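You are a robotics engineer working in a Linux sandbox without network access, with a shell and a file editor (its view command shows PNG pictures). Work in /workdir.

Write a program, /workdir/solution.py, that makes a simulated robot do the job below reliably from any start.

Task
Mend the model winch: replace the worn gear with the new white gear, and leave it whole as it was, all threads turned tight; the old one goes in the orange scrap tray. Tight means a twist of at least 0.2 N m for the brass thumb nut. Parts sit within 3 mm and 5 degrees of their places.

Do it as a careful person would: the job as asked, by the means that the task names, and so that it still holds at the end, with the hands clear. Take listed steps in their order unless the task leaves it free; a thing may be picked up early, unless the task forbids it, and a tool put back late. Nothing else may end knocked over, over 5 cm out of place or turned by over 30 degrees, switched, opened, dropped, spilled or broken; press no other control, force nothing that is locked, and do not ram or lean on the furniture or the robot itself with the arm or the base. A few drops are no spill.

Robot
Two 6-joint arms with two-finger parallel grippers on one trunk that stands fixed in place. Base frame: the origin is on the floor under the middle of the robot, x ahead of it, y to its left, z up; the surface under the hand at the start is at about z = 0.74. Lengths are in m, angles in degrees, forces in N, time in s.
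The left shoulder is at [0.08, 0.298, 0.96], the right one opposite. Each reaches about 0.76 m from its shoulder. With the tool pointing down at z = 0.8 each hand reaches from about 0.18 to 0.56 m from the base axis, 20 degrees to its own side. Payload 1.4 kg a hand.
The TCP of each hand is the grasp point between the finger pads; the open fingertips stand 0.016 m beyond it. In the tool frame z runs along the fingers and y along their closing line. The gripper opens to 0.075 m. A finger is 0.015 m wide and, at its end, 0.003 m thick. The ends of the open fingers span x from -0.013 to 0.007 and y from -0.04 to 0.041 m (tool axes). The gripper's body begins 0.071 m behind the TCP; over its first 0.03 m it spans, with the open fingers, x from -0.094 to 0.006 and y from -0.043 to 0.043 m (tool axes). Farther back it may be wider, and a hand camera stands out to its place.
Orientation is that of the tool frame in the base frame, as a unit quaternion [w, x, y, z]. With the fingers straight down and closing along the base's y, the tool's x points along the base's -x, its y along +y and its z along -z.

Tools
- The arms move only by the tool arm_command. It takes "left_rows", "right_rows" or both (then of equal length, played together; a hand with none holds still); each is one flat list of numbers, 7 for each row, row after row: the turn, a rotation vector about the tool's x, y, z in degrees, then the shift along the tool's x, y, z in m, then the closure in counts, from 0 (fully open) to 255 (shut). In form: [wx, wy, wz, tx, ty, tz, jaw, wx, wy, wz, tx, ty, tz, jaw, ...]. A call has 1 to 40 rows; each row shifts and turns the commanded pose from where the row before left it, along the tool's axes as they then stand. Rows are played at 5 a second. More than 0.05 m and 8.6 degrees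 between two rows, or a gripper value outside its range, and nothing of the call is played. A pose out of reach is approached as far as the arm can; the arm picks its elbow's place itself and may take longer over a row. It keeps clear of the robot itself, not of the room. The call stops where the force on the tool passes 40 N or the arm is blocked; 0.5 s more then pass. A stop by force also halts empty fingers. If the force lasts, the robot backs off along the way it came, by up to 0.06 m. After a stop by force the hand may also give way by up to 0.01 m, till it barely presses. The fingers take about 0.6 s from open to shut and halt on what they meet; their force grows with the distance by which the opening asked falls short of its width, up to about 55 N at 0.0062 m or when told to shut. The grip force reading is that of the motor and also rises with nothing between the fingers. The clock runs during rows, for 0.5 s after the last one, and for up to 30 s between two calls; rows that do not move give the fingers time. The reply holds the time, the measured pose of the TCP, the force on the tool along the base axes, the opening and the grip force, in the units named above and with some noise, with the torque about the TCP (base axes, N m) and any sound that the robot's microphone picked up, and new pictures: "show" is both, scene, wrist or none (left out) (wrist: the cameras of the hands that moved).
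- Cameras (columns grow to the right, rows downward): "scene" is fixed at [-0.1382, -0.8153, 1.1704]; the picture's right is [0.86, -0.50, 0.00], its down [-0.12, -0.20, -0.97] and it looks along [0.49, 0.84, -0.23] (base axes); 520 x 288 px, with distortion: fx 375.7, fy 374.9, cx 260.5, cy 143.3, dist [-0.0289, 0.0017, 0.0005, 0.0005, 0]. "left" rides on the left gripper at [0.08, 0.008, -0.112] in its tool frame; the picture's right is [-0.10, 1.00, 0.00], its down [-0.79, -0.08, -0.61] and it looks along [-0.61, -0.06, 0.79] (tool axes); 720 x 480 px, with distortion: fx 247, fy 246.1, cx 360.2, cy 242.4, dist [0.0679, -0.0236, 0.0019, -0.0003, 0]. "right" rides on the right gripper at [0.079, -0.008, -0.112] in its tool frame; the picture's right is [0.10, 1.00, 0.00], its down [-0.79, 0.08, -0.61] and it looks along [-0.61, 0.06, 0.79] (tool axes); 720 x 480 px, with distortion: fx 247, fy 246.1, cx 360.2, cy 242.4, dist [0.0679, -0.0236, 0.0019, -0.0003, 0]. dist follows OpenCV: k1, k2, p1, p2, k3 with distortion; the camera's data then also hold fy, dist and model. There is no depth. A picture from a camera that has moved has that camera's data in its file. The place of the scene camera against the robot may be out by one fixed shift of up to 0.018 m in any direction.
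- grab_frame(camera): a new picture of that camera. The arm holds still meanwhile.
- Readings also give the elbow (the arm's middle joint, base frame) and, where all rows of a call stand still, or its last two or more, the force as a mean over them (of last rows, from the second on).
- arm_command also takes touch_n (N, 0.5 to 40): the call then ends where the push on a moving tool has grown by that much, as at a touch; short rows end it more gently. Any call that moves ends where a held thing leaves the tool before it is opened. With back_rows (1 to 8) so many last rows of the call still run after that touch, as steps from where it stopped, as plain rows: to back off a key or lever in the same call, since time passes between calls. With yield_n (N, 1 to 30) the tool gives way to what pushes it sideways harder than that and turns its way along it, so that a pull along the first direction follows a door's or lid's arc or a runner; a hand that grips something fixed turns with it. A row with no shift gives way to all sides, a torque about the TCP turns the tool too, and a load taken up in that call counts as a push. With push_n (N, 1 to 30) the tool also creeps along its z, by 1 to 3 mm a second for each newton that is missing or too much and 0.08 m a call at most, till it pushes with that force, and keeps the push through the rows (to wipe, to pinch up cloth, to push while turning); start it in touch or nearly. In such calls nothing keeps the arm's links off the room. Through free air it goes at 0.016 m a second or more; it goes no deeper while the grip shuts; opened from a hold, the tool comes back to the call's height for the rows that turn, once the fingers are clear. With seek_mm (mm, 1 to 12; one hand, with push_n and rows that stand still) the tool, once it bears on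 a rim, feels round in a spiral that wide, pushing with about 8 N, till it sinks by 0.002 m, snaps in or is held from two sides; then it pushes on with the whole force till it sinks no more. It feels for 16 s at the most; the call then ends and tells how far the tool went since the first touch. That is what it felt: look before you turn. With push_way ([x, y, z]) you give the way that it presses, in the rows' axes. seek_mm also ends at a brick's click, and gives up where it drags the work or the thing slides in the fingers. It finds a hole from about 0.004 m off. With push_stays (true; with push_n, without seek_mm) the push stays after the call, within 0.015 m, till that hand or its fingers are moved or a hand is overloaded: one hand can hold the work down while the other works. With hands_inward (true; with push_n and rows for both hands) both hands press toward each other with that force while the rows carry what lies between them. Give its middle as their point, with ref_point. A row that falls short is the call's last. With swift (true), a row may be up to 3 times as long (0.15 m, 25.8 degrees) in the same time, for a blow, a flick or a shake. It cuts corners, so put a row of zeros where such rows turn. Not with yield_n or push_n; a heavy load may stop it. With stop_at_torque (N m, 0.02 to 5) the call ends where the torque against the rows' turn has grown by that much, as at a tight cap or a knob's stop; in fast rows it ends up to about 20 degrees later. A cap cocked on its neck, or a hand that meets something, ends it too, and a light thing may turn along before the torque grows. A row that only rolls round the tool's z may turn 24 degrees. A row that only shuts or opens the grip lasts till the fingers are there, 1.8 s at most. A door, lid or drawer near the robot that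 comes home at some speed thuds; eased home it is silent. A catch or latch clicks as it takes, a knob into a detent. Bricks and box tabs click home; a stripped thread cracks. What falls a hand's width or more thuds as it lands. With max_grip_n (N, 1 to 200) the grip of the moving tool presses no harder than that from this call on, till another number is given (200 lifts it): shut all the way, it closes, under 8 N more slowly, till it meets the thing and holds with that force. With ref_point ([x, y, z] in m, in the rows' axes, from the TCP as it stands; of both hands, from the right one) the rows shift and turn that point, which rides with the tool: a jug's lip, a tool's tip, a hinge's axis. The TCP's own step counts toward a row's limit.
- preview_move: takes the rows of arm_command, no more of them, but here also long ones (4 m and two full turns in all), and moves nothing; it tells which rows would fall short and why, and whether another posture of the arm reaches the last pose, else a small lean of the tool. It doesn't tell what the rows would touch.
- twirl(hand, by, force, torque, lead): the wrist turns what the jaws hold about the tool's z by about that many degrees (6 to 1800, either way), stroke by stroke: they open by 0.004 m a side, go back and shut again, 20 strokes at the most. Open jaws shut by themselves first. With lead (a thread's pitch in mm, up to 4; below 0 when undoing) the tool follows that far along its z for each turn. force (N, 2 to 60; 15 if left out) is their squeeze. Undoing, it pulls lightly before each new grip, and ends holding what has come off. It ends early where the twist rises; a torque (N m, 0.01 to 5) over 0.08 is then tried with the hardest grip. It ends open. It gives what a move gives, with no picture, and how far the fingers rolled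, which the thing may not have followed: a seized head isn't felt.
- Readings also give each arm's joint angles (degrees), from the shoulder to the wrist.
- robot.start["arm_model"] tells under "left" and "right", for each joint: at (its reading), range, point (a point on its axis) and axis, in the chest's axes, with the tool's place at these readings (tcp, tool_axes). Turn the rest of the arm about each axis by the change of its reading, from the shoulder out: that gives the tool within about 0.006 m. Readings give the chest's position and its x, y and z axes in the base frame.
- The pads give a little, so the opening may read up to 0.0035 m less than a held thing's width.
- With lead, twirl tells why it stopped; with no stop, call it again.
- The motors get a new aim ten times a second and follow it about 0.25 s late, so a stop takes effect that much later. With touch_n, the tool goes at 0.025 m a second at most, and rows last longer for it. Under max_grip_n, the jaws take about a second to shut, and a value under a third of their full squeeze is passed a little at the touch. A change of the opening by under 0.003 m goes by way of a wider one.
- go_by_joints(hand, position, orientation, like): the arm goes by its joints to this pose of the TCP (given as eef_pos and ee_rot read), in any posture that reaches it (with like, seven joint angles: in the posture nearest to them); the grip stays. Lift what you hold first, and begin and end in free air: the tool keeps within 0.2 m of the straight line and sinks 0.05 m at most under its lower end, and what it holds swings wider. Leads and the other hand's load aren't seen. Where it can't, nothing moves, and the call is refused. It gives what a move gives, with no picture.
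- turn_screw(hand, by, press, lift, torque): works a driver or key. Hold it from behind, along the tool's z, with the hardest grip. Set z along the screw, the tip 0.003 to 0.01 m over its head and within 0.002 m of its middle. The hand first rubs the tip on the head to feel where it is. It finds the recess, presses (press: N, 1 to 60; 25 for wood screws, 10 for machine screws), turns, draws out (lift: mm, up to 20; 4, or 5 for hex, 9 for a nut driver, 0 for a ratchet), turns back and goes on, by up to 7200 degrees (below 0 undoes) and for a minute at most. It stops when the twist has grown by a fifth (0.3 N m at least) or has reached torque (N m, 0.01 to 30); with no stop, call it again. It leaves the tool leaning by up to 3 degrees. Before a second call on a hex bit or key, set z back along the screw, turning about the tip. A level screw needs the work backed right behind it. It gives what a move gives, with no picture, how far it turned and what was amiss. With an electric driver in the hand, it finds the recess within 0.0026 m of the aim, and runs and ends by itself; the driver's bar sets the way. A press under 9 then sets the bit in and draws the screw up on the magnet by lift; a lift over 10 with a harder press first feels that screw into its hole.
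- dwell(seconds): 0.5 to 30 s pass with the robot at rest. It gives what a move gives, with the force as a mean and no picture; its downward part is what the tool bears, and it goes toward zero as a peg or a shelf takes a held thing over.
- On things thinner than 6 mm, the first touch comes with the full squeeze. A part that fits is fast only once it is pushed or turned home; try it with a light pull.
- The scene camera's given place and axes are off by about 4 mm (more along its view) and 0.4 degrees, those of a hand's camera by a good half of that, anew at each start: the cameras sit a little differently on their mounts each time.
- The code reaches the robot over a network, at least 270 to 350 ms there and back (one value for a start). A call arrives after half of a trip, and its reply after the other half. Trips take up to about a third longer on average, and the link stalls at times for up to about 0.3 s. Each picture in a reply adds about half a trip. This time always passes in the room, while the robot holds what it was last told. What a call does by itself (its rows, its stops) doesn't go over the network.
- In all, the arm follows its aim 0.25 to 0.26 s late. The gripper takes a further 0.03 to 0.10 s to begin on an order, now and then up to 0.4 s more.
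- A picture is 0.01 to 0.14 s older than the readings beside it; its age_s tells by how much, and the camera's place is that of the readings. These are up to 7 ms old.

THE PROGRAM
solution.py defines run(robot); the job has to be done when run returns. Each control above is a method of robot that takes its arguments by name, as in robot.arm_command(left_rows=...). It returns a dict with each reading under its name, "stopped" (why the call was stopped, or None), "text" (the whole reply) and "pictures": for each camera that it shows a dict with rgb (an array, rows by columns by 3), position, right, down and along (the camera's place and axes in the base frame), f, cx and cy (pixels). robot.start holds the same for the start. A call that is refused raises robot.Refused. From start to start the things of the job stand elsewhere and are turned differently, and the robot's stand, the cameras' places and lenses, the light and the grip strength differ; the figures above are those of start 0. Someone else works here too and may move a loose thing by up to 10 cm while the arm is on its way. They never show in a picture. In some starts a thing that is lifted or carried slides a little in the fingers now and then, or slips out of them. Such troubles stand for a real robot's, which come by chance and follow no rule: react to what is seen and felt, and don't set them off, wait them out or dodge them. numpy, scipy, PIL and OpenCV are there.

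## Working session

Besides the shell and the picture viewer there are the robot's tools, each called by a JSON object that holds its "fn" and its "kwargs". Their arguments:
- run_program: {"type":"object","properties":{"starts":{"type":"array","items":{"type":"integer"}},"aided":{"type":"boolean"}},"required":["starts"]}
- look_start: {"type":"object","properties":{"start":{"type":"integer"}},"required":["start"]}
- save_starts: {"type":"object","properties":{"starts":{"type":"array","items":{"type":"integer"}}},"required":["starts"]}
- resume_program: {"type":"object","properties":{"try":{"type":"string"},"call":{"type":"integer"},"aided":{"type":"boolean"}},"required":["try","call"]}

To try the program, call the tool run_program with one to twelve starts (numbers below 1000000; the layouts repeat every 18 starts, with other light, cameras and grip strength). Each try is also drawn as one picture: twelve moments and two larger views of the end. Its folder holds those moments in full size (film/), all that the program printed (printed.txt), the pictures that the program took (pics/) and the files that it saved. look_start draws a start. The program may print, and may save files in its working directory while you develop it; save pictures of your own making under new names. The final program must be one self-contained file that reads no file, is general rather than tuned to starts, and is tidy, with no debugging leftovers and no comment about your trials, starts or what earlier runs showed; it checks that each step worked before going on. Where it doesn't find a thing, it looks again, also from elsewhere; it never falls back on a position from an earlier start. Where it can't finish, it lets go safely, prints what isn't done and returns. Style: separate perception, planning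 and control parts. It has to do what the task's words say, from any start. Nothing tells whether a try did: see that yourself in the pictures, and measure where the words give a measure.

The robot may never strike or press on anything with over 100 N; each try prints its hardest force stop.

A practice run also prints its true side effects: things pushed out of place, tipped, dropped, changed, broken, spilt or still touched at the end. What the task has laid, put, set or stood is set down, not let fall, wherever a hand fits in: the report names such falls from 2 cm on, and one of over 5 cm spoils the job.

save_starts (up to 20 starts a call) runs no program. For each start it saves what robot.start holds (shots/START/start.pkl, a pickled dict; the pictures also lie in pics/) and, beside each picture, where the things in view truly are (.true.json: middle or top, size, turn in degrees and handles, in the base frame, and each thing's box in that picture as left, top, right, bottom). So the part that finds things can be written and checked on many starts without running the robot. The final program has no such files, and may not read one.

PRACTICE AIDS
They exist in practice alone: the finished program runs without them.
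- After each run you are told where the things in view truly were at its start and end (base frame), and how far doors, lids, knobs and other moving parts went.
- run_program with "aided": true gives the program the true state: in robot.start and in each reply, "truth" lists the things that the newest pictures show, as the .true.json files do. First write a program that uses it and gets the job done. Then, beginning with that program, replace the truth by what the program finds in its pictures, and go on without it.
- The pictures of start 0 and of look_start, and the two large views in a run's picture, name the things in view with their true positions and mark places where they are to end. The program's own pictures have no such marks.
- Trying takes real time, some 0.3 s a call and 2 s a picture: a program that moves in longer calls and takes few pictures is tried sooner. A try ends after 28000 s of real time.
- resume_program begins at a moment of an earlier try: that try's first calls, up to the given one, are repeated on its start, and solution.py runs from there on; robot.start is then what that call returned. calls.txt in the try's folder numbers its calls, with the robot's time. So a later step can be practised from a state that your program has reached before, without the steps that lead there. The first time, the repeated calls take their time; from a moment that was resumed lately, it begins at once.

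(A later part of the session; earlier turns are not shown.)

```bash
cd /workdir; cat src/a_head.py src/c_winch.py src/c_xparts.py
```

```text
"""Replace the worn gear of the model winch with the new white gear.

All places are given in the board frame: its origin lies on the repair board in the
middle of the winch's cradle, y runs along the bearing bar toward the motor, z is up.
Every hand picture is matched to a model of the winch and its board, which tells
where the fingers truly are; the motor readings only bridge the way between pictures.
"""
from contextlib import suppress

import cv2
import numpy as np
from scipy.spatial.transform import Rotation

MM = 0.001
HANDS = ("left", "right")

# ======================================================================================
# Poses
# ======================================================================================

X, Y, Z = np.eye(3)
POINTING_DOWN = np.diag([-1.0, 1.0, -1.0])


def unit(v):
    return v / (np.linalg.norm(v, axis=-1, keepdims=True) + 1e-12)


def turn(axis, degrees):
    return Rotation.from_rotvec(np.radians(degrees) * np.asarray(axis, float)).as_matrix()


def turn_of(matrix):
    """The rotation vector of a rotation matrix, in degrees."""
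    return np.degrees(Rotation.from_matrix(matrix).as_rotvec())


def pose(position=(0, 0, 0), rotation=None):
    result = np.eye(4)
    result[:3, 3] = position
    if rotation is not None:
        result[:3, :3] = rotation
    return result


def inverse(p):
    return pose(-p[:3, :3].T @ p[:3, 3], p[:3, :3].T)


def apply(p, points):
    return np.asarray(points, float) @ p[:3, :3].T + p[:3, 3]


def shifted(p, shift):
    return pose(p[:3, 3] + shift, p[:3, :3])


def raised(p, height):
    return shifted(p, height * Z)


def upright(p):
    return pose(p[:3, 3], turn(Z, yaw_of(p)))


def turned_about(p, point, axis, degrees):
    rotation = turn(axis, degrees)
    return pose(point + rotation @ (p[:3, 3] - point), rotation @ p[:3, :3])


def yaw_of(p):
    return np.degrees(np.arctan2(p[1, 0] - p[0, 1], p[0, 0] + p[1, 1]))


def wrapped(degrees, period=360):
    return (degrees + period / 2) % period - period / 2


def read_pose(reply, hand):
    w, x, y, z = reply[hand + "_ee_rot"]
    return pose(reply[hand + "_eef_pos"], Rotation.from_quat([x, y, z, w]).as_matrix())


def offset_between(a, b):
    """Turn (degrees) and shift that take pose a to pose b."""
    return np.r_[turn_of(b[:3, :3] @ a[:3, :3].T), b[:3, 3] - a[:3, 3]]


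def offset_by(p, offset):
    return pose(p[:3, 3] + offset[3:], turn(offset[:3], 1) @ p[:3, :3])


def apart(a, b):
    """Distance between the origins of poses (or stacks of them)."""
    return np.linalg.norm(a[..., :3, 3] - b[..., :3, 3], axis=-1)


def pose_distance(a, b):
    """Distance between poses (or stacks of them), where a degree counts as a millimetre."""
    cosine = ((a[..., :3, :3] * b[..., :3, :3]).sum((-1, -2)) - 1) / 2
    return apart(a, b) + np.degrees(np.arccos(np.clip(cosine, -1, 1))) * MM


def steps_between(a, b, step, swing):
    """Poses on the straight way from a to b, without a, no more than step and swing apart."""
    offset = offset_between(a, b)
    count = int(max(1, np.ceil(np.linalg.norm(offset[3:]) / step), np.ceil(np.linalg.norm(offset[:3]) / swing)))
    return [offset_by(a, offset * k / count) for k in range(1, count + 1)]


def grid(*spans):
    return np.stack(np.meshgrid(*spans, indexing="ij"), -1).reshape(-1, len(spans))


# ======================================================================================
# Perception: the winch and its board
# ======================================================================================

BOARD_HEIGHT, TABLE = 0.753, -13 * MM
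BOARD_CENTRE, BOARD_HALF = np.array([-40, 0]) * MM, np.array([140, 280]) * MM
HOUSING_HALF, HOUSING_TOP = np.array([35.1, 75]) * MM, 22.1 * MM
RAIL_X, RAIL_Y, RAIL_HALF, RAIL_TOP = -115.2 * MM, 45.2 * MM, np.array([22.4, 4.5]) * MM, 7 * MM
STUD_Y, STUD_TOP, AXLE_Y, AXLE_TOP = 62 * MM, 86 * MM, 16.5 * MM, 72 * MM
GEAR_SEAT, BAR_SEAT, NUT_SEAT = 24 * MM, 66 * MM, 74 * MM
THREAD_PITCH, THREAD_TURNS = 1 * MM, 6
THREAD_LENGTH = THREAD_TURNS * THREAD_PITCH

HOUSING_SOLID = Solid((0, 0), HOUSING_HALF - 2 * MM, 2 * MM, 0, HOUSING_TOP - 0.5 * MM)
FRAME_SOLIDS = ([Solid((0, 45 * MM), 0, 9.5 * MM, HOUSING_TOP, 34 * MM)]
                + [Solid((0, s * STUD_Y), 0, 6.5 * MM, HOUSING_TOP, BAR_SEAT) for s in (-1, 1)]
                + [Solid((0, s * STUD_Y), 0, 3 * MM, BAR_SEAT, STUD_TOP) for s in (-1, 1)]
                + [Solid((0, s * AXLE_Y), 0, 3 * MM, HOUSING_TOP, AXLE_TOP) for s in (-1, 1)])
CRADLE_SOLIDS = [Solid((0, s * 63 * MM), (48 * MM, 25 * MM), 0, 0, 6 * MM) for s in (-1, 1)]
RAIL_SOLIDS = [Solid((RAIL_X, s * RAIL_Y), RAIL_HALF, 0, 0, RAIL_TOP) for s in (-1, 1)]


def off_board(points):
    """How far points lie beyond the board's edge; below zero on the board."""
    return (np.abs(points[..., :2] - BOARD_CENTRE) - BOARD_HALF).max(-1)


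def housing_edges(eye):
    rim = upright_outline(eye, (0, 0), HOUSING_HALF, 0, HOUSING_TOP, GREEN, 0.25, 3 * MM, 6 * MM, 2 * MM)
    screws = [Edges.ring(np.array([a * 28.05, b * 68.25, 22.8]) * MM, 2.5 * MM, NOT_GREEN, 0.15, 10, fine=True)
              for a in (-1, 1) for b in (-1, 1)]
    motor = [Edges.line(np.array([*start, 23.2]) * MM, np.array([*end, 23.2]) * MM, outward, BLUE, 0.25, 2.5 * MM)
             for start, end, outward in (((-29.1, 37), (-29.1, 53), -X), ((-27, 35), (-8, 35), -Y),
                                         ((-27, 55.1), (-8, 55.1), Y))]
    return Edges.join([side for side in rim if side.point[0, 2] > 10 * MM] + screws + motor)


def board_edges(eye):
    sides = upright_outline(eye, BOARD_CENTRE, BOARD_HALF, -12 * MM, 0, WOOD, 0.22, 10 * MM, 10 * MM)
    label = upright_outline(eye, (-170.6 * MM, 0), (6.5 * MM, 55.3 * MM), 0, 0, PAPER, 0.15, 6 * MM, 2 * MM, fine=True)
    sides[1].fine = np.abs(sides[1].point[:, 1]) < 70 * MM
    sides += [label[0], label[2], label[3]]
    for side in (-1, 1):
        sides += upright_outline(eye, (RAIL_X, side * RAIL_Y), RAIL_HALF, 0, 5.3 * MM, BROWN, 0.08,
                                 4 * MM, 2 * MM, weight=0.4, fine=True)
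        sides += upright_outline(eye, (-41.9 * MM, side * 53.3 * MM), (6 * MM, 14.65 * MM), 0, 4.4 * MM, BROWN, 0.08,
                                 4 * MM, 3 * MM, weight=0.4, fine=True)[1:]
    edges = Edges.join(sides)
    return edges.only(in_sight(edges.point, eye, [HOUSING_SOLID]))


def locate_camera(picture, guess, housing, solids, reaches):
    """The camera's pose in the board frame, refined from a guess, and the fit that gave it."""
    about = pose(guess[:3, 3] + 0.13 * guess[:3, 2])

    def model(eye):
        eye = apply(about, eye)
        edges = Edges.join([housing_edges(eye).moved(housing), board_edges(eye)])
        return edges.only(in_sight(edges.point, eye, solids)).moved(inverse(about))

    doubt = [0.15 * reaches[0]] * 3 + [0.6 * reaches[0] * MM] * 3
    fit = fit_edges(picture, model, inverse(guess) @ about, doubt, reaches)
    return about @ inverse(fit.in_camera), fit


def locate_housing(picture, housing, solids):
    """The housing's pose on the board: it has a little play in its cradle."""
    def model(eye):
        edges = housing_edges(eye)
        return edges.only(in_sight(edges.point, eye, solids))

    fit = fit_edges(picture, model, inverse(picture.camera) @ housing,
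                    [1e-3, 1e-3, 0.5, 0.7 * MM, 0.7 * MM, 1e-3 * MM], (3, 2))
    found = upright(picture.camera @ fit.in_camera)
    return found if fit.matched > 40 and fit.share > 0.6 and pose_distance(found, np.eye(4)) < 5 * MM else housing


def plan_view(picture, camera, height, xs, ys):
    """The picture's colours on a level plane, and where that plane is seen."""
    points = np.stack([*np.meshgrid(xs, ys, indexing="ij"), np.full((len(xs), len(ys)), height)], -1)
    pixels = picture.project(apply(inverse(camera), points))
    return picture.colours(pixels), picture.shows(pixels)


def board_guesses(picture, camera):
    """Likely poses of the board frame in the base frame: a green housing on a wooden board."""
    cell = 6 * MM
    xs, ys = np.arange(-0.25, 1.2, cell), np.arange(-0.95, 0.95, cell)
    colours, seen = plan_view(picture, camera, BOARD_HEIGHT, xs, ys)
    logs = np.log(colours + 12)
    wood = seen * np.where(logs[..., 0] - logs[..., 2] > 0.2, 1.0, -1.0)
    green = seen * (logs[..., 1] - np.maximum(logs[..., 0], logs[..., 2]) > 0.2)
    span = np.arange(-58, 59) * cell
    around = grid(span, span).reshape(len(span), len(span), 2)
    guesses = []
    for yaw in range(0, 360, 6):
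        local = around @ turn(Z, yaw)[:2, :2]
        beyond = off_board(local)
        housing = (np.abs(local) < HOUSING_HALF + 10 * MM).all(-1)
        board = ((beyond < 0) & ~housing) * 1.0 - ((beyond > 0) & (beyond < 40 * MM))
        score = (cv2.matchTemplate(wood.astype(np.float32), board.astype(np.float32), cv2.TM_CCORR)
                 + 8 * cv2.matchTemplate(green.astype(np.float32), housing.astype(np.float32), cv2.TM_CCORR))
        i, j = np.unravel_index(score.argmax(), score.shape)
        guesses.append((score[i, j], pose((xs[i + 58], ys[j + 58], BOARD_HEIGHT), turn(Z, yaw))))
    return [p for _, p in sorted(guesses, key=lambda g: -g[0])[:5]]


# ======================================================================================
# Perception: the loose parts
# ======================================================================================

BORE = 3 * MM


class Part:
    """A loose thing. Its frame has its origin in the middle of its foot; place is that frame, if known."""

    half, radius, height = np.zeros(2), 0.0, 0.0
    hue = None
    turns = (0,)      # turns to try when its edges are sought
    round = True
    width = 0.0       # between the pads
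    leeway = 19 * MM  # by how much wider the fingers open round it
    tip_height = 0.0  # of the fingertips over its foot
    holds = (0.0,)    # where it may be gripped, along its y
    pin_top = 0.0     # height of the pins that it goes onto
    pins = (0.0,)     # where these enter it, along its y
    rest = 0.0        # how far over its home it comes to rest on them
    least_share = 0.5

    def __init__(self, name, home=None):
        self.name, self.home, self.place = name, home, home
        self.mounted, self.seen, self.lost = home is not None, False, False

    @property
    def opening(self):
        return self.width + self.leeway

    def solids(self):
        return [Solid((0, 0), self.half, self.radius, 0, self.height)]

    def likeness(self, hues, light):
        return hues == list(HUES).index(self.hue)

    def outline(self):
        """Height, half size and corner radius of the face that stands out most from above."""
        return 0.7 * self.height, self.half, self.radius


class Nut(Part):
    radius, height, hue = 13 * MM, 14 * MM, "brass"
    width, tip_height, pin_top, rest = 26 * MM, 3.5 * MM, STUD_TOP, THREAD_LENGTH
    least_share = 0.45
    engaged = THREAD_TURNS  # turns of thread that hold it, as counted

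    def edges(self, eye):
        top, under = (Edges.ring(Z * z, 12.5 * MM, BRASS, 0.12, 48) for z in (self.height, 4 * MM))
        near = (top.outward * (eye - top.point)).sum(1) > 0
        brim = Edges.ring(Z * self.height, 12.3 * MM, DULL, 0.1, 48, either=True)
        bore = Edges.ring(Z * self.height, 2.7 * MM, DULL, 0.1, 10)
        return Edges.join([top.only(~near), under.only(near), brim.only(near), bore])


class Gear(Part):
    radius, height, hue = 22.5 * MM, 24 * MM, "pale"
    turns = np.arange(6) * 360 / 28 / 6
    width, tip_height, pin_top = 17.4 * MM, 13 * MM, AXLE_TOP
    contrast = WHITE

    def solids(self):
        return [Solid((0, 0), 0, self.radius, 0, 10 * MM), Solid((0, 0), 0, 10 * MM, 10 * MM, self.height)]

    def outline(self):
        return 8 * MM, self.half, self.radius

    def edges(self, eye):
        teeth = Edges.teeth(10 * MM, 19.5 * MM, 22.6 * MM, 28, self.contrast, 0.12)
        bore = Edges.ring(Z * self.height, BORE, DARK, 0.15, 10)
        return Edges.join([teeth.only(in_sight(teeth.point, eye, self.solids()[1:])), bore])


class WornGear(Gear):
    hue, contrast, least_share = "wood", (1, 0, 0, -9, 9), 0.35

    def likeness(self, hues, light):
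        return super().likeness(hues, light) & (light < 0.62)


class Drum(Part):
    radius, height, hue = 25.5 * MM, 41 * MM, "red"
    turns = np.arange(6) * 360 / 32 / 6
    width, tip_height, pin_top = 47 * MM, 11 * MM, AXLE_TOP

    def solids(self):
        return [Solid((0, 0), 0, 12 * MM, 0, 12 * MM), Solid((0, 0), 0, self.radius, 12 * MM, 22 * MM),
                Solid((0, 0), 0, 12.7 * MM, 22 * MM, 38 * MM), Solid((0, 0), 0, 17 * MM, 38 * MM, self.height)]

    def outline(self):
        return 24 * MM, self.half, self.radius

    def edges(self, eye):
        wheel, cord, flange = self.solids()[1:]
        toward = unit(eye * (1, 1, 0))
        teeth = Edges.teeth(21.5 * MM, 22.4 * MM, self.radius, 32, LIT_RED, 0.08)
        foot = Edges.ring(Z * cord.bottom, cord.radius, NOT_RED, 0.15, 40)
        flanks = [Edges.line(side * cord.radius + Z * cord.bottom, side * cord.radius + Z * cord.top,
                             side, NOT_RED, 0.15, 2 * MM)
                  for side in (turn(Z, 82) @ toward, turn(Z, -82) @ toward)]
        lower = Edges.join([teeth.only(teeth.point @ toward < 8 * MM), foot.only(foot.outward @ toward > 0.2), *flanks])
        top, brim = (Edges.ring(Z * z, flange.radius, RED, 0.12, 48) for z in (flange.top, flange.bottom))
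        behind_top, behind_brim = (eye + (ring.point - eye) * (eye[2] - wheel.top) / (eye[2] - ring.point[:, 2:])
                                   for ring in (top, brim))
        return Edges.join([lower.only(in_sight(lower.point, eye, [flange])),
                           top.only(np.hypot(*behind_top[:, :2].T) > self.radius + 1 * MM),
                           brim.only((brim.outward @ toward > 0) & cord.hides(behind_brim, eye, margin=-1 * MM)),
                           Edges.ring(Z * self.height, BORE, DULL, 0.12, 14)])


class Bar(Part):
    half, height, hue = np.array([14, 74]) * MM, 8 * MM, "pale"
    turns, round = np.arange(-6, 6.1), False
    width, tip_height, holds = 28 * MM, 1.5 * MM, (0.0, -18 * MM, 18 * MM)
    pin_top, pins = STUD_TOP, (-STUD_Y, STUD_Y)

    def edges(self, eye):
        sides = upright_outline(eye, (0, 0), self.half, 0, self.height, STEEL, 0.1, 4 * MM, 2 * MM)
        holes = [Edges.ring(np.array([0, y, self.height]), BORE, NOT_WHITE, 0.15, 12, weight=1.5)
                 for y in (-STUD_Y, -AXLE_Y, AXLE_Y, STUD_Y)]
        return Edges.join([side for side in sides if side.point[0, 2] > 0] + holes)


class Tray(Part):
    half, radius, height, hue = np.array([48, 38]) * MM, 2 * MM, 20 * MM, "orange"
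    turns, round = np.arange(-8, 8.1, 2), False
    floor, least_share = 4 * MM, 0.4

    def solids(self):
        return ([Solid((s * 47.5 * MM, 0), (2.5 * MM, 40 * MM), 0, 0, self.height) for s in (-1, 1)]
                + [Solid((0, s * 37.5 * MM), (50 * MM, 2.5 * MM), 0, 0, self.height) for s in (-1, 1)])

    def edges(self, eye):
        return Edges.join(upright_outline(eye, (0, 0), self.half + self.radius, 0, self.height,
                                          ORANGE, 0.2, 5 * MM, 6 * MM))


CELL = 3 * MM
SHARP_SIGHT = 0.3
NEARBY = np.linspace(-7.5, 7.5, 21) * MM


def spot(picture, part, solids):
    """Rough places on or beside the board where the picture shows something like the part, best first."""
    height, half, radius = part.outline()
    xs, ys = (np.arange(c - h - 0.13, c + h + 0.13, CELL) for c, h in zip(BOARD_CENTRE, BOARD_HALF))
    points = grid(xs, ys, [height]).reshape(len(xs), len(ys), 3)
    pixels = picture.pixels(points)
    hidden = np.zeros(picture.covered.shape, np.uint8)
    for solid in solids:
        cv2.fillConvexPoly(hidden, cv2.convexHull(np.round(picture.pixels(solid.corners(1 * MM))).astype(np.int32)), 1)
    at = np.clip(np.round(pixels).astype(int), 0, picture.size - 1)
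    seen = picture.shows(pixels) & (hidden[at[..., 1], at[..., 0]] == 0)
    seen &= unit(picture.camera[:3, 3] - points)[..., 2] > 0.4
    logs = np.log(picture.colours(pixels) + 12)
    hues = np.linalg.norm(-np.diff(logs)[..., None, :] - np.array(list(HUES.values())), axis=-1).argmin(-1)
    wood = seen & (hues == 0)
    if wood.sum() < 50:
        return []
    like = part.likeness(hues, np.exp(logs.mean(-1) - np.median(logs.mean(-1)[wood]))) & seen
    cells = int((np.hypot(*half) + radius) / CELL) + 5
    span = CELL * np.arange(-cells, cells + 1)
    around = grid(span, span).reshape(len(span), len(span), 2)
    scores, yaws = [], [0] if part.round else np.arange(0, 180, 6)
    for yaw in yaws:
        beyond = np.abs(around @ turn(Z, yaw)[:2, :2]) - half
        beyond = np.linalg.norm(np.maximum(beyond, 0), axis=-1) + np.minimum(beyond.max(-1), 0) - radius
        score = 0
        for sign, region in ((1, beyond < 0), (-1, (beyond > 3 * MM) & (beyond < 12 * MM))):
            kernel = (region / region.sum()).astype(np.float32)
            share, alike = (cv2.filter2D(mask.astype(np.float32), -1, kernel, borderType=cv2.BORDER_CONSTANT)
                            for mask in (seen, like))
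            score = score + sign * alike / np.maximum(share, 0.7 if sign > 0 else 0.3)
        scores.append(score)
    best, found = np.max(scores, 0), []
    while best.max() > 0.45 and len(found) < 3:
        i, j = np.unravel_index(best.argmax(), best.shape)
        found.append(pose((xs[i], ys[j], 0), turn(Z, yaws[np.argmax(np.array(scores)[:, i, j])])))
        best[np.hypot(points[..., 0] - xs[i], points[..., 1] - ys[j]) < radius + half.max() + 10 * MM] = 0
    return found


def match_part(picture, part, guesses, shifts, doubt, solids):
    """The part's pose, from the best of the guesses and shifts (in its own axes), and how many edges bear it out."""
    solids = [solid.moved(inverse(guesses[0])) for solid in solids]
    starts = [inverse(picture.camera) @ guess for guess in guesses]

    def model(eye):
        edges = part.edges(eye)
        return edges.only(in_sight(edges.point, eye, solids))

    fit = fit_edges(picture, model, search_edges(picture, model, starts, shifts), doubt, (2, 2, 2))
    least = part.least_share + (0.2 if off_board(guesses[0][:3, 3]) > 0 else 0)  # other things lie beside the board
    return picture.camera @ fit.in_camera if fit.share > least and fit.matched >= 15 else None, fit.matched


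def measure_standing(picture, part, guess, solids):
    """Match a part that stands upright near the guess, at the height of the guess."""
    guesses = [upright(guess) @ pose(rotation=turn(Z, yaw)) for yaw in part.turns]
    doubt = [0.2, 0.2, 2, 2 * MM, 2 * MM, 0.15 * MM]
    return match_part(picture, part, guesses, grid(NEARBY, NEARBY, [0]), doubt, solids)


def measure_on_pin(picture, part, guess, solids):
    """Match a part that may have moved from the guess only along its own axis."""
    guesses = [guess @ pose(rotation=turn(Z, yaw)) for yaw in (part.turns if part.round else [0])]
    doubt = [0.2, 0.2, 2, 0.15 * MM, 0.15 * MM, 2 * MM]
    return match_part(picture, part, guesses, grid([0], [0], NEARBY), doubt, solids)


def measure_held(picture, part, guess, tool):
    """The pose of a part in the fingers: the guess, unless it has plainly slid or swung about the pads."""
    def sight_line(place):
        return apply(place, 0.7 * part.height * Z) - picture.camera[:3, 3]

    found, matched = measure_on_pin(picture, part, guess, [])
    found = guess if found is None else found
    shifts = grid(NEARBY[::2], [0], NEARBY[::2]) @ tool[:3, :3].T @ guess[:3, :3]
    for swings, doubt in (([0], 0.2), (np.arange(-18, 18.1, 3), 2)):
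        guesses = [turned_about(guess, apply(tool, Z * 10 * MM), tool[:3, 1], swing) @ pose(rotation=turn(Z, yaw))
                   for swing in swings for yaw in (part.turns if part.round else [0])]
        other, more = match_part(picture, part, guesses, shifts, [doubt, doubt, 2] + [1.5 * MM] * 3, [])
        if other is not None and more > 1.2 * matched + 3:
            # One picture tells little about range, so most of the former range is kept.
            line, before = sight_line(other), np.linalg.norm(sight_line(found))
            found, matched = shifted(other, 0.7 * (before * unit(line) - line)), more
    marks = grid([0], part.pins, [0, part.height])
    return guess if np.abs(apply(found, marks) - apply(guess, marks)).max() < 0.8 * MM else found


class Scene:
    """What is known about the things on the board."""

    def __init__(self):
        self.housing = np.eye(4)
        self.nuts = [Nut(f"{end} thumb nut", pose((0, side * STUD_Y, NUT_SEAT)))
                     for end, side in (("first", 1), ("second", -1))]
        self.bar = Bar("bearing bar", pose((0, 0, BAR_SEAT)))
        self.drum = Drum("drum", pose((0, -AXLE_Y, GEAR_SEAT)))
        self.worn = WornGear("worn gear", pose((0, AXLE_Y, GEAR_SEAT)))
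        self.white, self.tray = Gear("white gear"), Tray("scrap tray")
        self.white.home = self.worn.home
        self.parts = [*self.nuts, self.bar, self.drum, self.worn, self.white, self.tray]

    def seat(self, part, height=None):
        """A part's place on its pins: where it comes to rest, or with its foot at that height."""
        return raised(self.housing @ part.home, part.rest if height is None else height - part.home[2, 3])

    def seated(self, part):
        return part.mounted and (part.place - self.seat(part))[2, 3] < 3 * MM

    def standing(self, without=None):
        """The solids of the winch's frame and of all parts whose place is known."""
        return FRAME_SOLIDS + [solid.moved(part.place) for part in self.parts
                               if part.place is not None and not part.lost and part is not without
                               for solid in part.solids()]

    def obstacles(self, without=None):
        return [HOUSING_SOLID, *CRADLE_SOLIDS, *RAIL_SOLIDS, *self.standing(without)]

    def locate(self, picture, guesses, ladders=((5, 3, 2, 2), (14, 9, 5, 3, 2, 2), (28, 20, 14, 9, 5, 3, 2, 2))):
        """Set the picture's camera from what it shows of winch and board. Tells whether that worked.

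        Few edges may leave a direction free, so only the first guess may be borne out by few.
        """
        solids = self.standing()
        for guess in guesses:
            for reaches in ladders:
                camera, fit = locate_camera(picture, guess, self.housing, solids, reaches)
                if fit.share > 0.6 and fit.matched > (40 if guess is guesses[0] else 70):
                    picture.camera, picture.located = camera, True
                    self.housing = locate_housing(picture, self.housing, solids)
                    for part in self.parts:
                        if part.mounted:
                            part.place = self.seat(part, part.place[2, 3])
                    return True
        picture.camera = guesses[0]
        return False

    def discover(self, picture, camera_in_base):
        """As locate, but with no more to go by than the camera's rough pose in the base frame."""
        found = [locate_camera(picture, inverse(board) @ camera_in_base, self.housing, self.standing(),
                               (30, 24, 16, 10, 6, 3, 2, 2)) for board in board_guesses(picture, camera_in_base)]
        camera, fit = max(found, key=lambda f: f[1].matched)
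        return fit.matched > 70 and self.locate(picture, [camera], [(3, 2, 2)])

    def in_tray(self, place):
        return (self.tray.place is not None
                and (np.abs((inverse(self.tray.place) @ place)[:2, 3]) < self.tray.half).all())

    def floor_at(self, part, place):
        """The height at which a loose part rests: in the tray, on the table, on the rails or on the board."""
        if part is not self.tray and self.in_tray(place):
            return self.tray.place[2, 3] + self.tray.floor
        if off_board(place[:3, 3]) > 0:
            return TABLE
        shape = part.solids()[0].moved(place)
        spines = [grid(RAIL_X + np.linspace(-18, 18, 7) * MM, [side * RAIL_Y], [place[2, 3] + MM]) for side in (-1, 1)]
        return RAIL_TOP * np.mean([part is self.bar and shape.distance(spine).min() <= 0 for spine in spines])

    def leads(self, picture, part):
        """Rough places where the picture may show a loose part."""
        leads = []
        for lead in spot(picture, part, [HOUSING_SOLID] + self.standing(without=part)):
            ray = (lead - picture.camera)[:3, 3] + part.outline()[0] * Z
            leads.append(shifted(lead, ray * self.floor_at(part, lead) / ray[2]))
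        return leads

    def measure(self, picture, part, guess=None):
        """Set a part's place if the picture shows it, close by, near the guess or its last place. Tells whether so."""
        guess, found = part.place if guess is None else guess, None
        if guess is not None and apart(picture.camera, guess) < SHARP_SIGHT:
            solids = [HOUSING_SOLID] + self.standing(without=part)
            found, _ = (measure_on_pin if part.mounted else measure_standing)(picture, part, guess, solids)
        part.seen = found is not None
        if part.seen:
            part.place = (self.seat(part, max(found[2, 3], part.home[2, 3])) if part.mounted
                          else raised(upright(found), (guess - found)[2, 3]))
            part.lost = False
        return part.seen

    def sight(self, picture, part, within=np.inf):
        """As measure, but also farther from its last place; a lost part may also have dropped onto its pins."""
        if part.lost and part.home is not None:
            part.place = raised(part.place, self.floor_at(part, part.place) - part.place[2, 3])
            part.mounted = True
            part.mounted = self.measure(picture, part, self.seat(part))
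        return self.measure(picture, part) or any(
            self.measure(picture, part, lead) for lead in self.leads(picture, part)
            if part.place is None or apart(lead, part.place) < within)

    def review(self, picture, part, place):
        """Bring the other loose parts round a place up to date. Tells whether all that show lie where they were."""
        near = [(other, other.place) for other in self.parts if not (other is part or other.mounted or other.lost)
                and apart(other.place, place) < 0.2]
        for other, _ in near:
            self.sight(picture, other, within=0.13)
        return all(apart(other.place, before) < 8 * MM for other, before in near)
```

```bash
cd /workdir; cat src/d_plan.py src/e_arm.py
```

```text
# ======================================================================================
# Planning: reach, grips, free places and ways
# ======================================================================================

class Chain:
    """The joints of one arm, in the base frame as the motors read it. Works on stacks of postures."""

    MARGINS = np.array([5, 5, 34, 3, 10, 5])
    COMFORT = np.array([20, 20, 60, 10, 30, 25])

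    def __init__(self, start, hand):
        model = start["arm_model"][hand]
        chest = pose(start["chest position"], np.array(start["chest axes"], float).T)
        self.used = np.flatnonzero(np.linalg.norm(model["axis"], axis=1) > 0.5)
        self.rest = np.array(model["at"], float)[self.used]
        self.range = np.array(model["range"], float)[self.used]
        self.points = apply(chest, np.array(model["point"])[self.used])
        self.axes = unit(np.array(model["axis"], float)[self.used]) @ chest[:3, :3].T
        self.tool = chest @ pose(model["tcp"], Rotation.from_matrix(np.array(model["tool_axes"]).T).as_matrix())
        self.wrist = apply(inverse(self.tool), self.points[-1])

    def forward(self, angles):
        """The tool's poses, and their turn (degrees) and shift for a degree of each joint."""
        moved, axes, points = np.tile(np.eye(4), (len(angles), 1, 1)), [], []
        for axis, point, change in zip(self.axes, self.points, (angles - self.rest).T):
            axes.append(moved[:, :3, :3] @ axis)
            points.append(moved[:, :3, :3] @ point + moved[:, :3, 3])
            joint = np.tile(np.eye(4), (len(angles), 1, 1))
            joint[:, :3, :3] = turn(change[:, None] * axis, 1)
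            joint[:, :3, 3] = point - joint[:, :3, :3] @ point
            moved = moved @ joint
        tools = moved @ self.tool
        slopes = np.concatenate([axes, np.radians(np.cross(axes, tools[:, :3, 3] - points))], -1)
        return tools, slopes.transpose(1, 2, 0)

    def solve(self, targets):
        """Joint angles for each pose, and the strain of each posture: 0 at ease, infinite out of reach."""
        targets = np.asarray(targets)
        angles = np.tile(self.rest, (len(targets), 1))
        scale = np.array([1, 1, 1, 300, 300, 300])
        for _ in range(18):
            tools, slopes = self.forward(angles)
            miss = scale * np.hstack([turn_of(targets[:, :3, :3] @ tools[:, :3, :3].transpose(0, 2, 1)),
                                      targets[:, :3, 3] - tools[:, :3, 3]])
            if np.abs(miss).max() < 0.01:
                break
            slopes = (slopes * scale[:, None]).transpose(0, 2, 1)
            normal = slopes @ slopes.transpose(0, 2, 1) + 1e-3 * np.eye(6)
            step = np.linalg.solve(normal, slopes @ miss[..., None])[..., 0]
            angles = angles + step * np.minimum(1, 30 / (np.abs(step).max(1, keepdims=True) + 1e-9))
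            angles[:, 2] = np.maximum(angles[:, 2], self.range[2, 0] + 8)
        angles = wrapped(angles)
        room = np.minimum(angles - self.range[:, 0], self.range[:, 1] - angles)
        strain = (np.maximum((self.COMFORT - room) / (self.COMFORT - self.MARGINS), 0) ** 2).sum(1)
        return angles, np.where((room > self.MARGINS).all(1) & (np.abs(miss).max(1) < 0.3), strain, np.inf)


PINCH = np.array([-1, 0, 16]) * MM
FINGERTIPS = grid([-7, 7], [-35, 0, 35], [16]) * MM
EASY_TILTS = (0, 8, 16, 24, 32)
TILTS = (*EASY_TILTS, 40)
YAWS = np.arange(0, 360, 10)


def gripper_points(gap):
    """Points on the fingers, the gripper's body and the camera, in the tool frame."""
    points = []
    for z in np.arange(16, -61, -4):
        back = np.interp(-z, [-16, 50], [-7, -94])
        thick = np.interp(-z, [-16, 8, 16, 45, 60], [2.5, 7, 10, 21, 25])
        points += [(x, side * (gap / MM / 2 + y), z) for x in np.linspace(back, 7, int((7 - back) / 7) + 2)
                   for y in np.linspace(0, thick, int(thick / 8) + 2) for side in (-1, 1)]
    body = grid(np.linspace(-94, 7, 14), np.linspace(-50, 50, 14), [-62])
    camera = grid(np.linspace(55, 110, 6), np.linspace(-30, 30, 7), [-90])
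    return np.vstack([points, body, camera]) * MM


def pinch_pose(point, yaw, tilt):
    """The tool with its fingertips no lower than the point, leaning back by tilt about their closing line."""
    rotation = turn(Z, yaw) @ turn(Y, -tilt) @ POINTING_DOWN
    return pose(point + 7 * MM * np.sin(np.radians(tilt)) * Z - rotation @ PINCH, rotation)


def grips_on(part, tilt):
    """The tool's poses in the frame of a part that it grips."""
    return [pinch_pose(hold * Y + part.tip_height * Z, yaw, tilt)
            for hold in part.holds for yaw in ([90] if part.round else [90, 270])]


def holding(part, place, grip, like):
    """The tool's pose that holds a part at a place; turned like the given pose if the part is round."""
    tool = place @ grip
    return turned_about(tool, place[:3, 3], Z, yaw_of(like @ inverse(tool))) if part.round else tool


def above(tool, solids, load=None):
    """The tool raised, where need be, so that fingertips and load (points in its frame) pass over the solids."""
    points = apply(tool, FINGERTIPS if load is None else np.vstack([FINGERTIPS, load]))
    lift = (np.clip(off_board(points), 45 * MM, 120 * MM) - points[:, 2]).max()
    for solid in solids:
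        level = np.c_[points[:, :2], np.full(len(points), solid.top)]
        beyond = np.maximum(solid.distance(level) - 40 * MM, 0)
        lift = max(lift, (solid.top + 14 * MM - beyond - points[:, 2]).max())
    return raised(tool, max(lift, 0))


def load_points(part, grip):
    return apply(inverse(grip), np.vstack([solid.corners() for solid in part.solids()]))


def best_stance(arm, scene, part, place, grip, turns):
    """The cost and the tool's pose for holding the part at a place, turned by one of turns; or (inf, None)."""
    solids = scene.obstacles(without=part)
    tools = [place @ pose(rotation=turn(Z, angle)) @ grip for angle in turns]
    lift = (above(tools[0], solids, load_points(part, grip)) - tools[0])[2, 3]
    angles, strain = arm.postures(tools + [raised(tool, lift) for tool in tools])
    costs = strain.reshape(2, -1).max(0) + 0.002 * np.abs(angles[:len(tools), -1])
    points = np.vstack([gripper_points(gap) for gap in (part.width, part.opening)])
    best = np.inf, None
    for k in np.argsort(costs):
        if costs[k] >= best[0]:
            break
        shape = apply(tools[k], points)
        lowest = shape[:, 2].min()
        room = min([solid.distance(shape).min() for solid in solids if solid.top > lowest + 1 * MM] + [1])
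        beyond_board = max(0, shape[:, 0].max() - BOARD_CENTRE[0] - BOARD_HALF[0])
        cost = costs[k] + 2 * max(0, 1 - room / (12 * MM)) ** 2 + (beyond_board / (60 * MM)) ** 2
        if room > 3 * MM and cost < best[0]:
            best = cost, tools[k]
    return best


def plan_release(arm, scene, part, grip, places):
    """The cost, the place and the tool's pose for the best of the places, which come in order of liking."""
    best = np.inf, None, None
    for rank, place in enumerate(places):
        if 0.15 * rank < best[0]:
            cost, tool = best_stance(arm, scene, part, place, grip, YAWS if part.round else [0])
            if cost + 0.15 * rank < best[0]:
                best = cost + 0.15 * rank, place, tool
    return best


def plan_grip(arms, scene, part, places, tilts=TILTS):
    """The arm and the tool's pose for taking the part so that it can go to one of the places; or None."""
    best, choice = np.inf, None
    for tilt in tilts:
        for arm in arms:
            for grip in grips_on(part, tilt):
                off_centre = abs(apply(grip, PINCH)[1]) / (4 * MM)
                effort = (tilt / 25) ** 2 + off_centre + (0.3 if arm.parked else 0)
                if effort >= best:
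                    continue
                cost, tool = best_stance(arm, scene, part, part.place, grip, YAWS if part.round else [0])
                if effort + cost < best:
                    cost += effort + plan_release(arm, scene, part, grip, places)[0]
                    if cost < best:
                        best, choice = cost, (arm, tool)
    return choice


def plan_strokes(arms, nut_place):
    """The arm, its tilt and the range of yaws for turning a nut; or None."""
    yaws = np.arange(0, 360, 5)
    best, choice = 0, None
    for arm in arms:
        for tilt in EASY_TILTS:
            tools = [pinch_pose(nut_place[:3, 3] + height * Z, yaw, tilt) for height in (0, 35 * MM) for yaw in yaws]
            strain = arm.postures(tools)[1]
            usable = np.isfinite(strain).reshape(2, -1).all(0)
            for first in np.flatnonzero(usable & ~np.roll(usable, 1)):
                run = (first + np.arange(np.argmin(np.roll(usable, -first)))) % len(yaws)
                span = 5 * (len(run) - 1)
                worth = span - 1.5 * tilt - 40 * strain[run].mean() - (10 if arm.parked else 0)
                if span >= 40 and worth + 100 > best:
                    best, choice = worth + 100, (arm, tilt, yaws[first], yaws[first] + span)
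    return choice


def plan_view_of(arms, scene, point):
    """The arm and a tool pose from which its camera sees the point well; or two Nones."""
    best, choice = np.inf, (None, None)
    for arm in arms:
        toward = unit((point - arm.shoulder())[:2])
        for back, tilt, aside in grid([0, 0.05, 0.1], [0, 15, 30], [-40, 0, 40]):
            yaw = np.degrees(np.arctan2(toward[1], toward[0])) + aside
            tool = pinch_pose(np.array([*(point[:2] - back * toward), 0.08]), yaw, tilt)
            tool = above(tool, scene.obstacles(without=arm.part), arm.load())
            cost = 10 * back + tilt / 40 + abs(aside) / 200 + (0.5 if arm.parked else 0)
            if cost < best and (cost := cost + arm.postures([tool])[1][0]) < best:
                best, choice = cost, (arm, tool)
    return choice


def room_at(part, centres, solids):
    """How far the part's outline, set at each of the centres, stays from the solids."""
    spine = np.outer(np.linspace(-1, 1, 1 if part.round else 11) * part.half[1], Y)
    points = (np.c_[centres, np.zeros(len(centres))][:, None] + spine).reshape(-1, 3)
    room = np.min([solid.distance(points + solid.top * Z) for solid in solids], 0)
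    return room.reshape(len(centres), -1).min(1) - part.radius - part.half[0]


def free_places(scene, part, count=8):
    """Places on the board to lay a part aside, the handiest first."""
    places, solids = [], scene.obstacles(without=part)
    rails = np.array([[RAIL_X, 0]])
    if part is scene.bar:
        if room_at(part, rails, scene.standing(without=part))[0] > 12 * MM:
            places.append(pose((RAIL_X, 0, RAIL_TOP)))
    elif scene.bar.mounted:
        solids = solids + [solid.moved(free_places(scene, scene.bar)[0]) for solid in scene.bar.solids()]
    inset = BOARD_HALF - part.half - part.radius - 20 * MM
    centres = BOARD_CENTRE + grid(*(np.arange(-h, h, 8 * MM) for h in inset))
    room = room_at(part, centres, solids)
    cost = np.linalg.norm(centres - part.home[:2, 3], axis=1) + np.maximum(centres[:, 0] + 60 * MM, 0)
    cost = np.where(room > 14 * MM, cost + 4 * np.maximum(30 * MM - room, 0), np.inf)
    while len(places) < count and np.isfinite(cost.min()):
        centre = centres[cost.argmin()]
        places.append(pose((*centre, 0)))
        cost[np.linalg.norm(centres - centre, axis=1) < 45 * MM] = np.inf
    return places


def tray_places(scene):
    return [scene.tray.place @ pose((x, 0, scene.tray.floor)) for x in (0, -12 * MM, 12 * MM)]


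def wiggled(tool, radius, part):
    """Poses that spiral out from the tool's pose and back to it, with a little twist."""
    angles = np.linspace(0, 6 * np.pi, 25)[1:] if radius else np.zeros(1)
    radii = radius * np.minimum(1, np.minimum(angles, angles[-1] - angles) / 5)
    twist = (2.0 if part.round else 0.4) / MM
    return [shifted(turned_about(tool, tool[:3, 3], Z, twist * r * np.sin(1.67 * a)),
                    r * np.array([np.cos(a), np.sin(a), 0]))
            for a, r in zip(angles, radii)]


def plan_way(arm, scene, target):
    """Poses from where the tool is to above the target: up, then by the joints' shortest way over all things."""
    solids, load = scene.obstacles(without=arm.part), arm.load()

    def clear(tool):
        return raised(above(raised(tool, -arm.errors.doubt(tool)), solids, load), arm.errors.doubt(tool))

    ends = [clear(arm.planned), clear(target)]
    first, last = arm.chain.solve([arm.errors.reading_for(end) for end in ends])[0]
    count = int(max(apart(*ends) / 0.025, np.abs(last - first).max() / 7)) + 1
    between = arm.chain.forward(np.linspace(first, last, count + 1)[1:-1])[0] if count > 1 else []
    return [ends[0]] + [clear(arm.errors.true_for(tool)) for tool in between] + [ends[1]]


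# ======================================================================================
# Control: one arm
# ======================================================================================

FULL_GAP, SHUT = 75 * MM, 255
MOST_LEAD = np.array([5, 5, 5, 12 * MM, 12 * MM, 12 * MM])
# Tolerances: sideways, in height, and in degrees.
ROUGH, FINE = np.array([(2 * MM, 2.5 * MM, 3), (1.2 * MM, 1.4 * MM, 2)])


class Trouble(Exception):
    """A step could not be finished."""


class Stuck(Trouble):
    """A part does not come off its pins."""


class ErrorMap:
    """Relates a hand's readings to its true poses, by blending what pictures have shown."""

    def __init__(self, wrist):
        self.wrist = np.r_[wrist, 1]
        self.reads, self.trues = np.zeros((2, 0, 4, 4))
        self.heading = np.eye(3)

    def learn(self, read, true):
        kept = pose_distance(self.trues, true) > 25 * MM
        self.reads, self.trues = (np.concatenate([old[kept][-30:], [new]])
                                  for old, new in ((self.reads, read), (self.trues, true)))
        reads, trues = ((poses @ self.wrist)[:, :2] for poses in (self.reads, self.trues))
        moments = (reads - reads.mean(0)).T @ (trues - trues.mean(0))
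        self.heading = turn(Z, yaw_of(moments + 0.005 * (read[:3, :3] @ true[:3, :3].T)[:2, :2]))

    def convert(self, given, sources, targets, heading):
        weights = (pose_distance(sources, given) + 5 * MM) ** -3
        weights[-1] *= 3
        weights /= weights.sum()
        wrists = (targets @ self.wrist)[:, :3] + ((given - sources) @ self.wrist)[:, :3] @ heading.T
        u, _, v = np.linalg.svd(np.einsum("n,nij,nkj->ik", weights, targets[:, :3, :3], sources[:, :3, :3]))
        rotation = u @ v @ given[:3, :3]
        return pose(weights @ wrists - rotation @ self.wrist[:3], rotation)

    def doubt(self, true):
        return min(0.07 * pose_distance(self.trues, true).min(), 20 * MM)

    def reading_for(self, true):
        return self.convert(true, self.trues, self.reads, self.heading)

    def true_for(self, reading):
        return self.convert(reading, self.reads, self.trues, self.heading.T)


class Arm:
    """Moves one hand to true poses in the board frame."""

    def __init__(self, robot, hand):
        self.robot, self.hand = robot, hand
        self.reply = robot.start
        self.chain = Chain(robot.start, hand)
        self.errors = ErrorMap(self.chain.wrist)
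        self.mount = None                # the camera's pose on the tool
        self.aim = self.read             # the commanded pose
        self.goal = None                 # the true pose that it is meant to give
        self.sag = np.zeros(6)           # by what the command has to lead the reading everywhere
        self.trim = np.zeros(6)          # and by what more, against friction, just here
        self.jaw = 0
        self.parked = False
        self.part, self.grip = None, None   # what it holds, and the tool's pose in that part's frame

    @property
    def read(self):
        return read_pose(self.reply, self.hand)

    @property
    def tool(self):
        return self.errors.true_for(self.read)

    @property
    def planned(self):
        return self.tool if self.goal is None else self.goal

    @property
    def gap(self):
        return self.reply[self.hand + "_finger_gap"]

    def pull(self):
        """The force with which the tool is held down."""
        return -self.reply[self.hand + "_ft_force"][2]

    def twist(self):
        """The torque on the tool about the upright."""
        return self.reply[self.hand + "_ft_torque"][2]

    def load(self):
        return None if self.part is None else load_points(self.part, self.grip)

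    def shoulder(self):
        return self.errors.true_for(pose(self.chain.points[0], self.read[:3, :3]))[:3, 3]

    def postures(self, tools):
        return self.chain.solve([self.errors.reading_for(tool) for tool in tools])

    def rows_through(self, aims, longest):
        rows, at = [], self.aim
        for aim in aims:
            for step in steps_between(at, aim, longest * 0.045, longest * 8.5):
                local = inverse(at) @ step
                rows.append([*turn_of(local[:3, :3]), *local[:3, 3], self.jaw])
                at = step
        return rows

    def play(self, aims, gap=None, rest=0, show=False, **options):
        """Set the jaws, then lead the command through the aims. Tells whether nothing stopped it."""
        if gap is not None:
            self.jaw = float(np.clip(SHUT * (1 - gap / FULL_GAP), 0, SHUT))
        still = [[0, 0, 0, 0, 0, 0, self.jaw]]
        rows = still * (gap is not None) + self.rows_through(aims, 3 if options.get("swift") else 1) + still * rest
        stopped = short = False
        while rows and not stopped:
            flat, rows = [float(x) for row in rows[:40] for x in row], rows[40:]
            shown = {"show": "wrist"} if show and not rows else {}
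            try:
                self.reply = self.robot.arm_command(**{self.hand + "_rows": flat}, **shown, **options)
            except self.robot.Refused as refusal:
                raise Trouble(f"a move of the {self.hand} arm was refused ({refusal})") from None
            stopped, short = bool(self.reply["stopped"]), short or "out of reach" in self.reply["text"]
        if stopped or short:
            self.aim, self.goal, self.trim = self.read, None, np.zeros(6)
        elif aims:
            self.aim = aims[-1]
        if aims and self.part is not None and not self.part.lost and (stopped or not self.grips(self.part)):
            self.check_load()
        return not stopped

    def check_load(self):
        """Shut the fingers anew and feel for the held part. One that has slipped may still be caught awry."""
        part = self.part
        self.play([], gap=0, rest=2)
        if not self.grips(part):
            part.lost = True
            if self.gap < 3 * MM:
                self.let_go()
            raise Trouble(f"the {part.name} slipped in the fingers")

    def grips(self, part):
        return abs(self.gap + 1 * MM - part.width) < 5 * MM

    def let_go(self):
        """Note that the hand is empty. Gives the part that it held."""
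        part, self.part = self.part, None
        part.place = upright(self.tool @ inverse(self.grip))
        return part

    def move(self, *targets, step=0.03, swing=8.0, **how):
        """Go straight through the true poses."""
        aims, at = [], self.planned
        for target in targets:
            for there in steps_between(at, target, step, swing):
                self.trim = self.trim * np.exp(-pose_distance(at, there) / (40 * MM))
                aims.append(offset_by(self.errors.reading_for(there), self.sag + self.trim))
                at = there
        self.goal = at
        return self.play(aims, **how)

    def correct(self, goal, down=None, wiggle=0.0, **how):
        """Lead the command on by most of what the hand lacks to a true pose nearby; in height by down, if given."""
        self.goal, wanted = goal, self.errors.reading_for(goal)
        step = 0.7 * offset_between(self.read, wanted)
        if down is None:
            self.sag += 0.15 * (offset_between(self.read, self.aim) - self.sag)
        else:
            step[5] = -down
        lead = np.clip(offset_between(wanted, offset_by(self.aim, step)), -MOST_LEAD, MOST_LEAD)
        self.trim = lead - self.sag
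        aim = offset_by(wanted, lead)
        return self.play(wiggled(aim, wiggle, self.part) if wiggle else [aim], **how)

    def misses(self, goal):
        """How far the fingertips, or the held part's holes, are off: sideways, in height, and in degrees."""
        points = [PINCH] if self.part is None else apply(inverse(self.grip), np.outer(self.part.pins, Y))
        tool = self.tool
        miss = apply(goal, points) - apply(tool, points)
        return np.array([np.hypot(*miss[:, :2].T).max(), np.abs(miss[:, 2]).max(),
                         np.linalg.norm(offset_between(tool, goal)[:3])])

    def near(self, goal, tolerance):
        return (self.misses(goal) < tolerance).all()

    def lean(self, depth, **how):
        """Drop all corrections and aim that far under where the tool is."""
        self.trim = np.zeros(6)
        return self.move(raised(self.tool, -depth), **how)

    def settle(self, goal, tolerance, tries=5):
        """Correct until the readings agree with a true pose nearby."""
        for _ in range(tries):
            if self.near(goal, 0.8 * tolerance) or not self.correct(goal):
                break

    def picture(self):
        if self.hand not in self.reply.get("pictures", {}):
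            self.reply = {**self.reply, **self.robot.grab_frame(camera=self.hand)}
        picture = Picture(self.reply, self.hand)
        if self.mount is not None:
            cover_gripper(picture, self.mount)
        return picture
```

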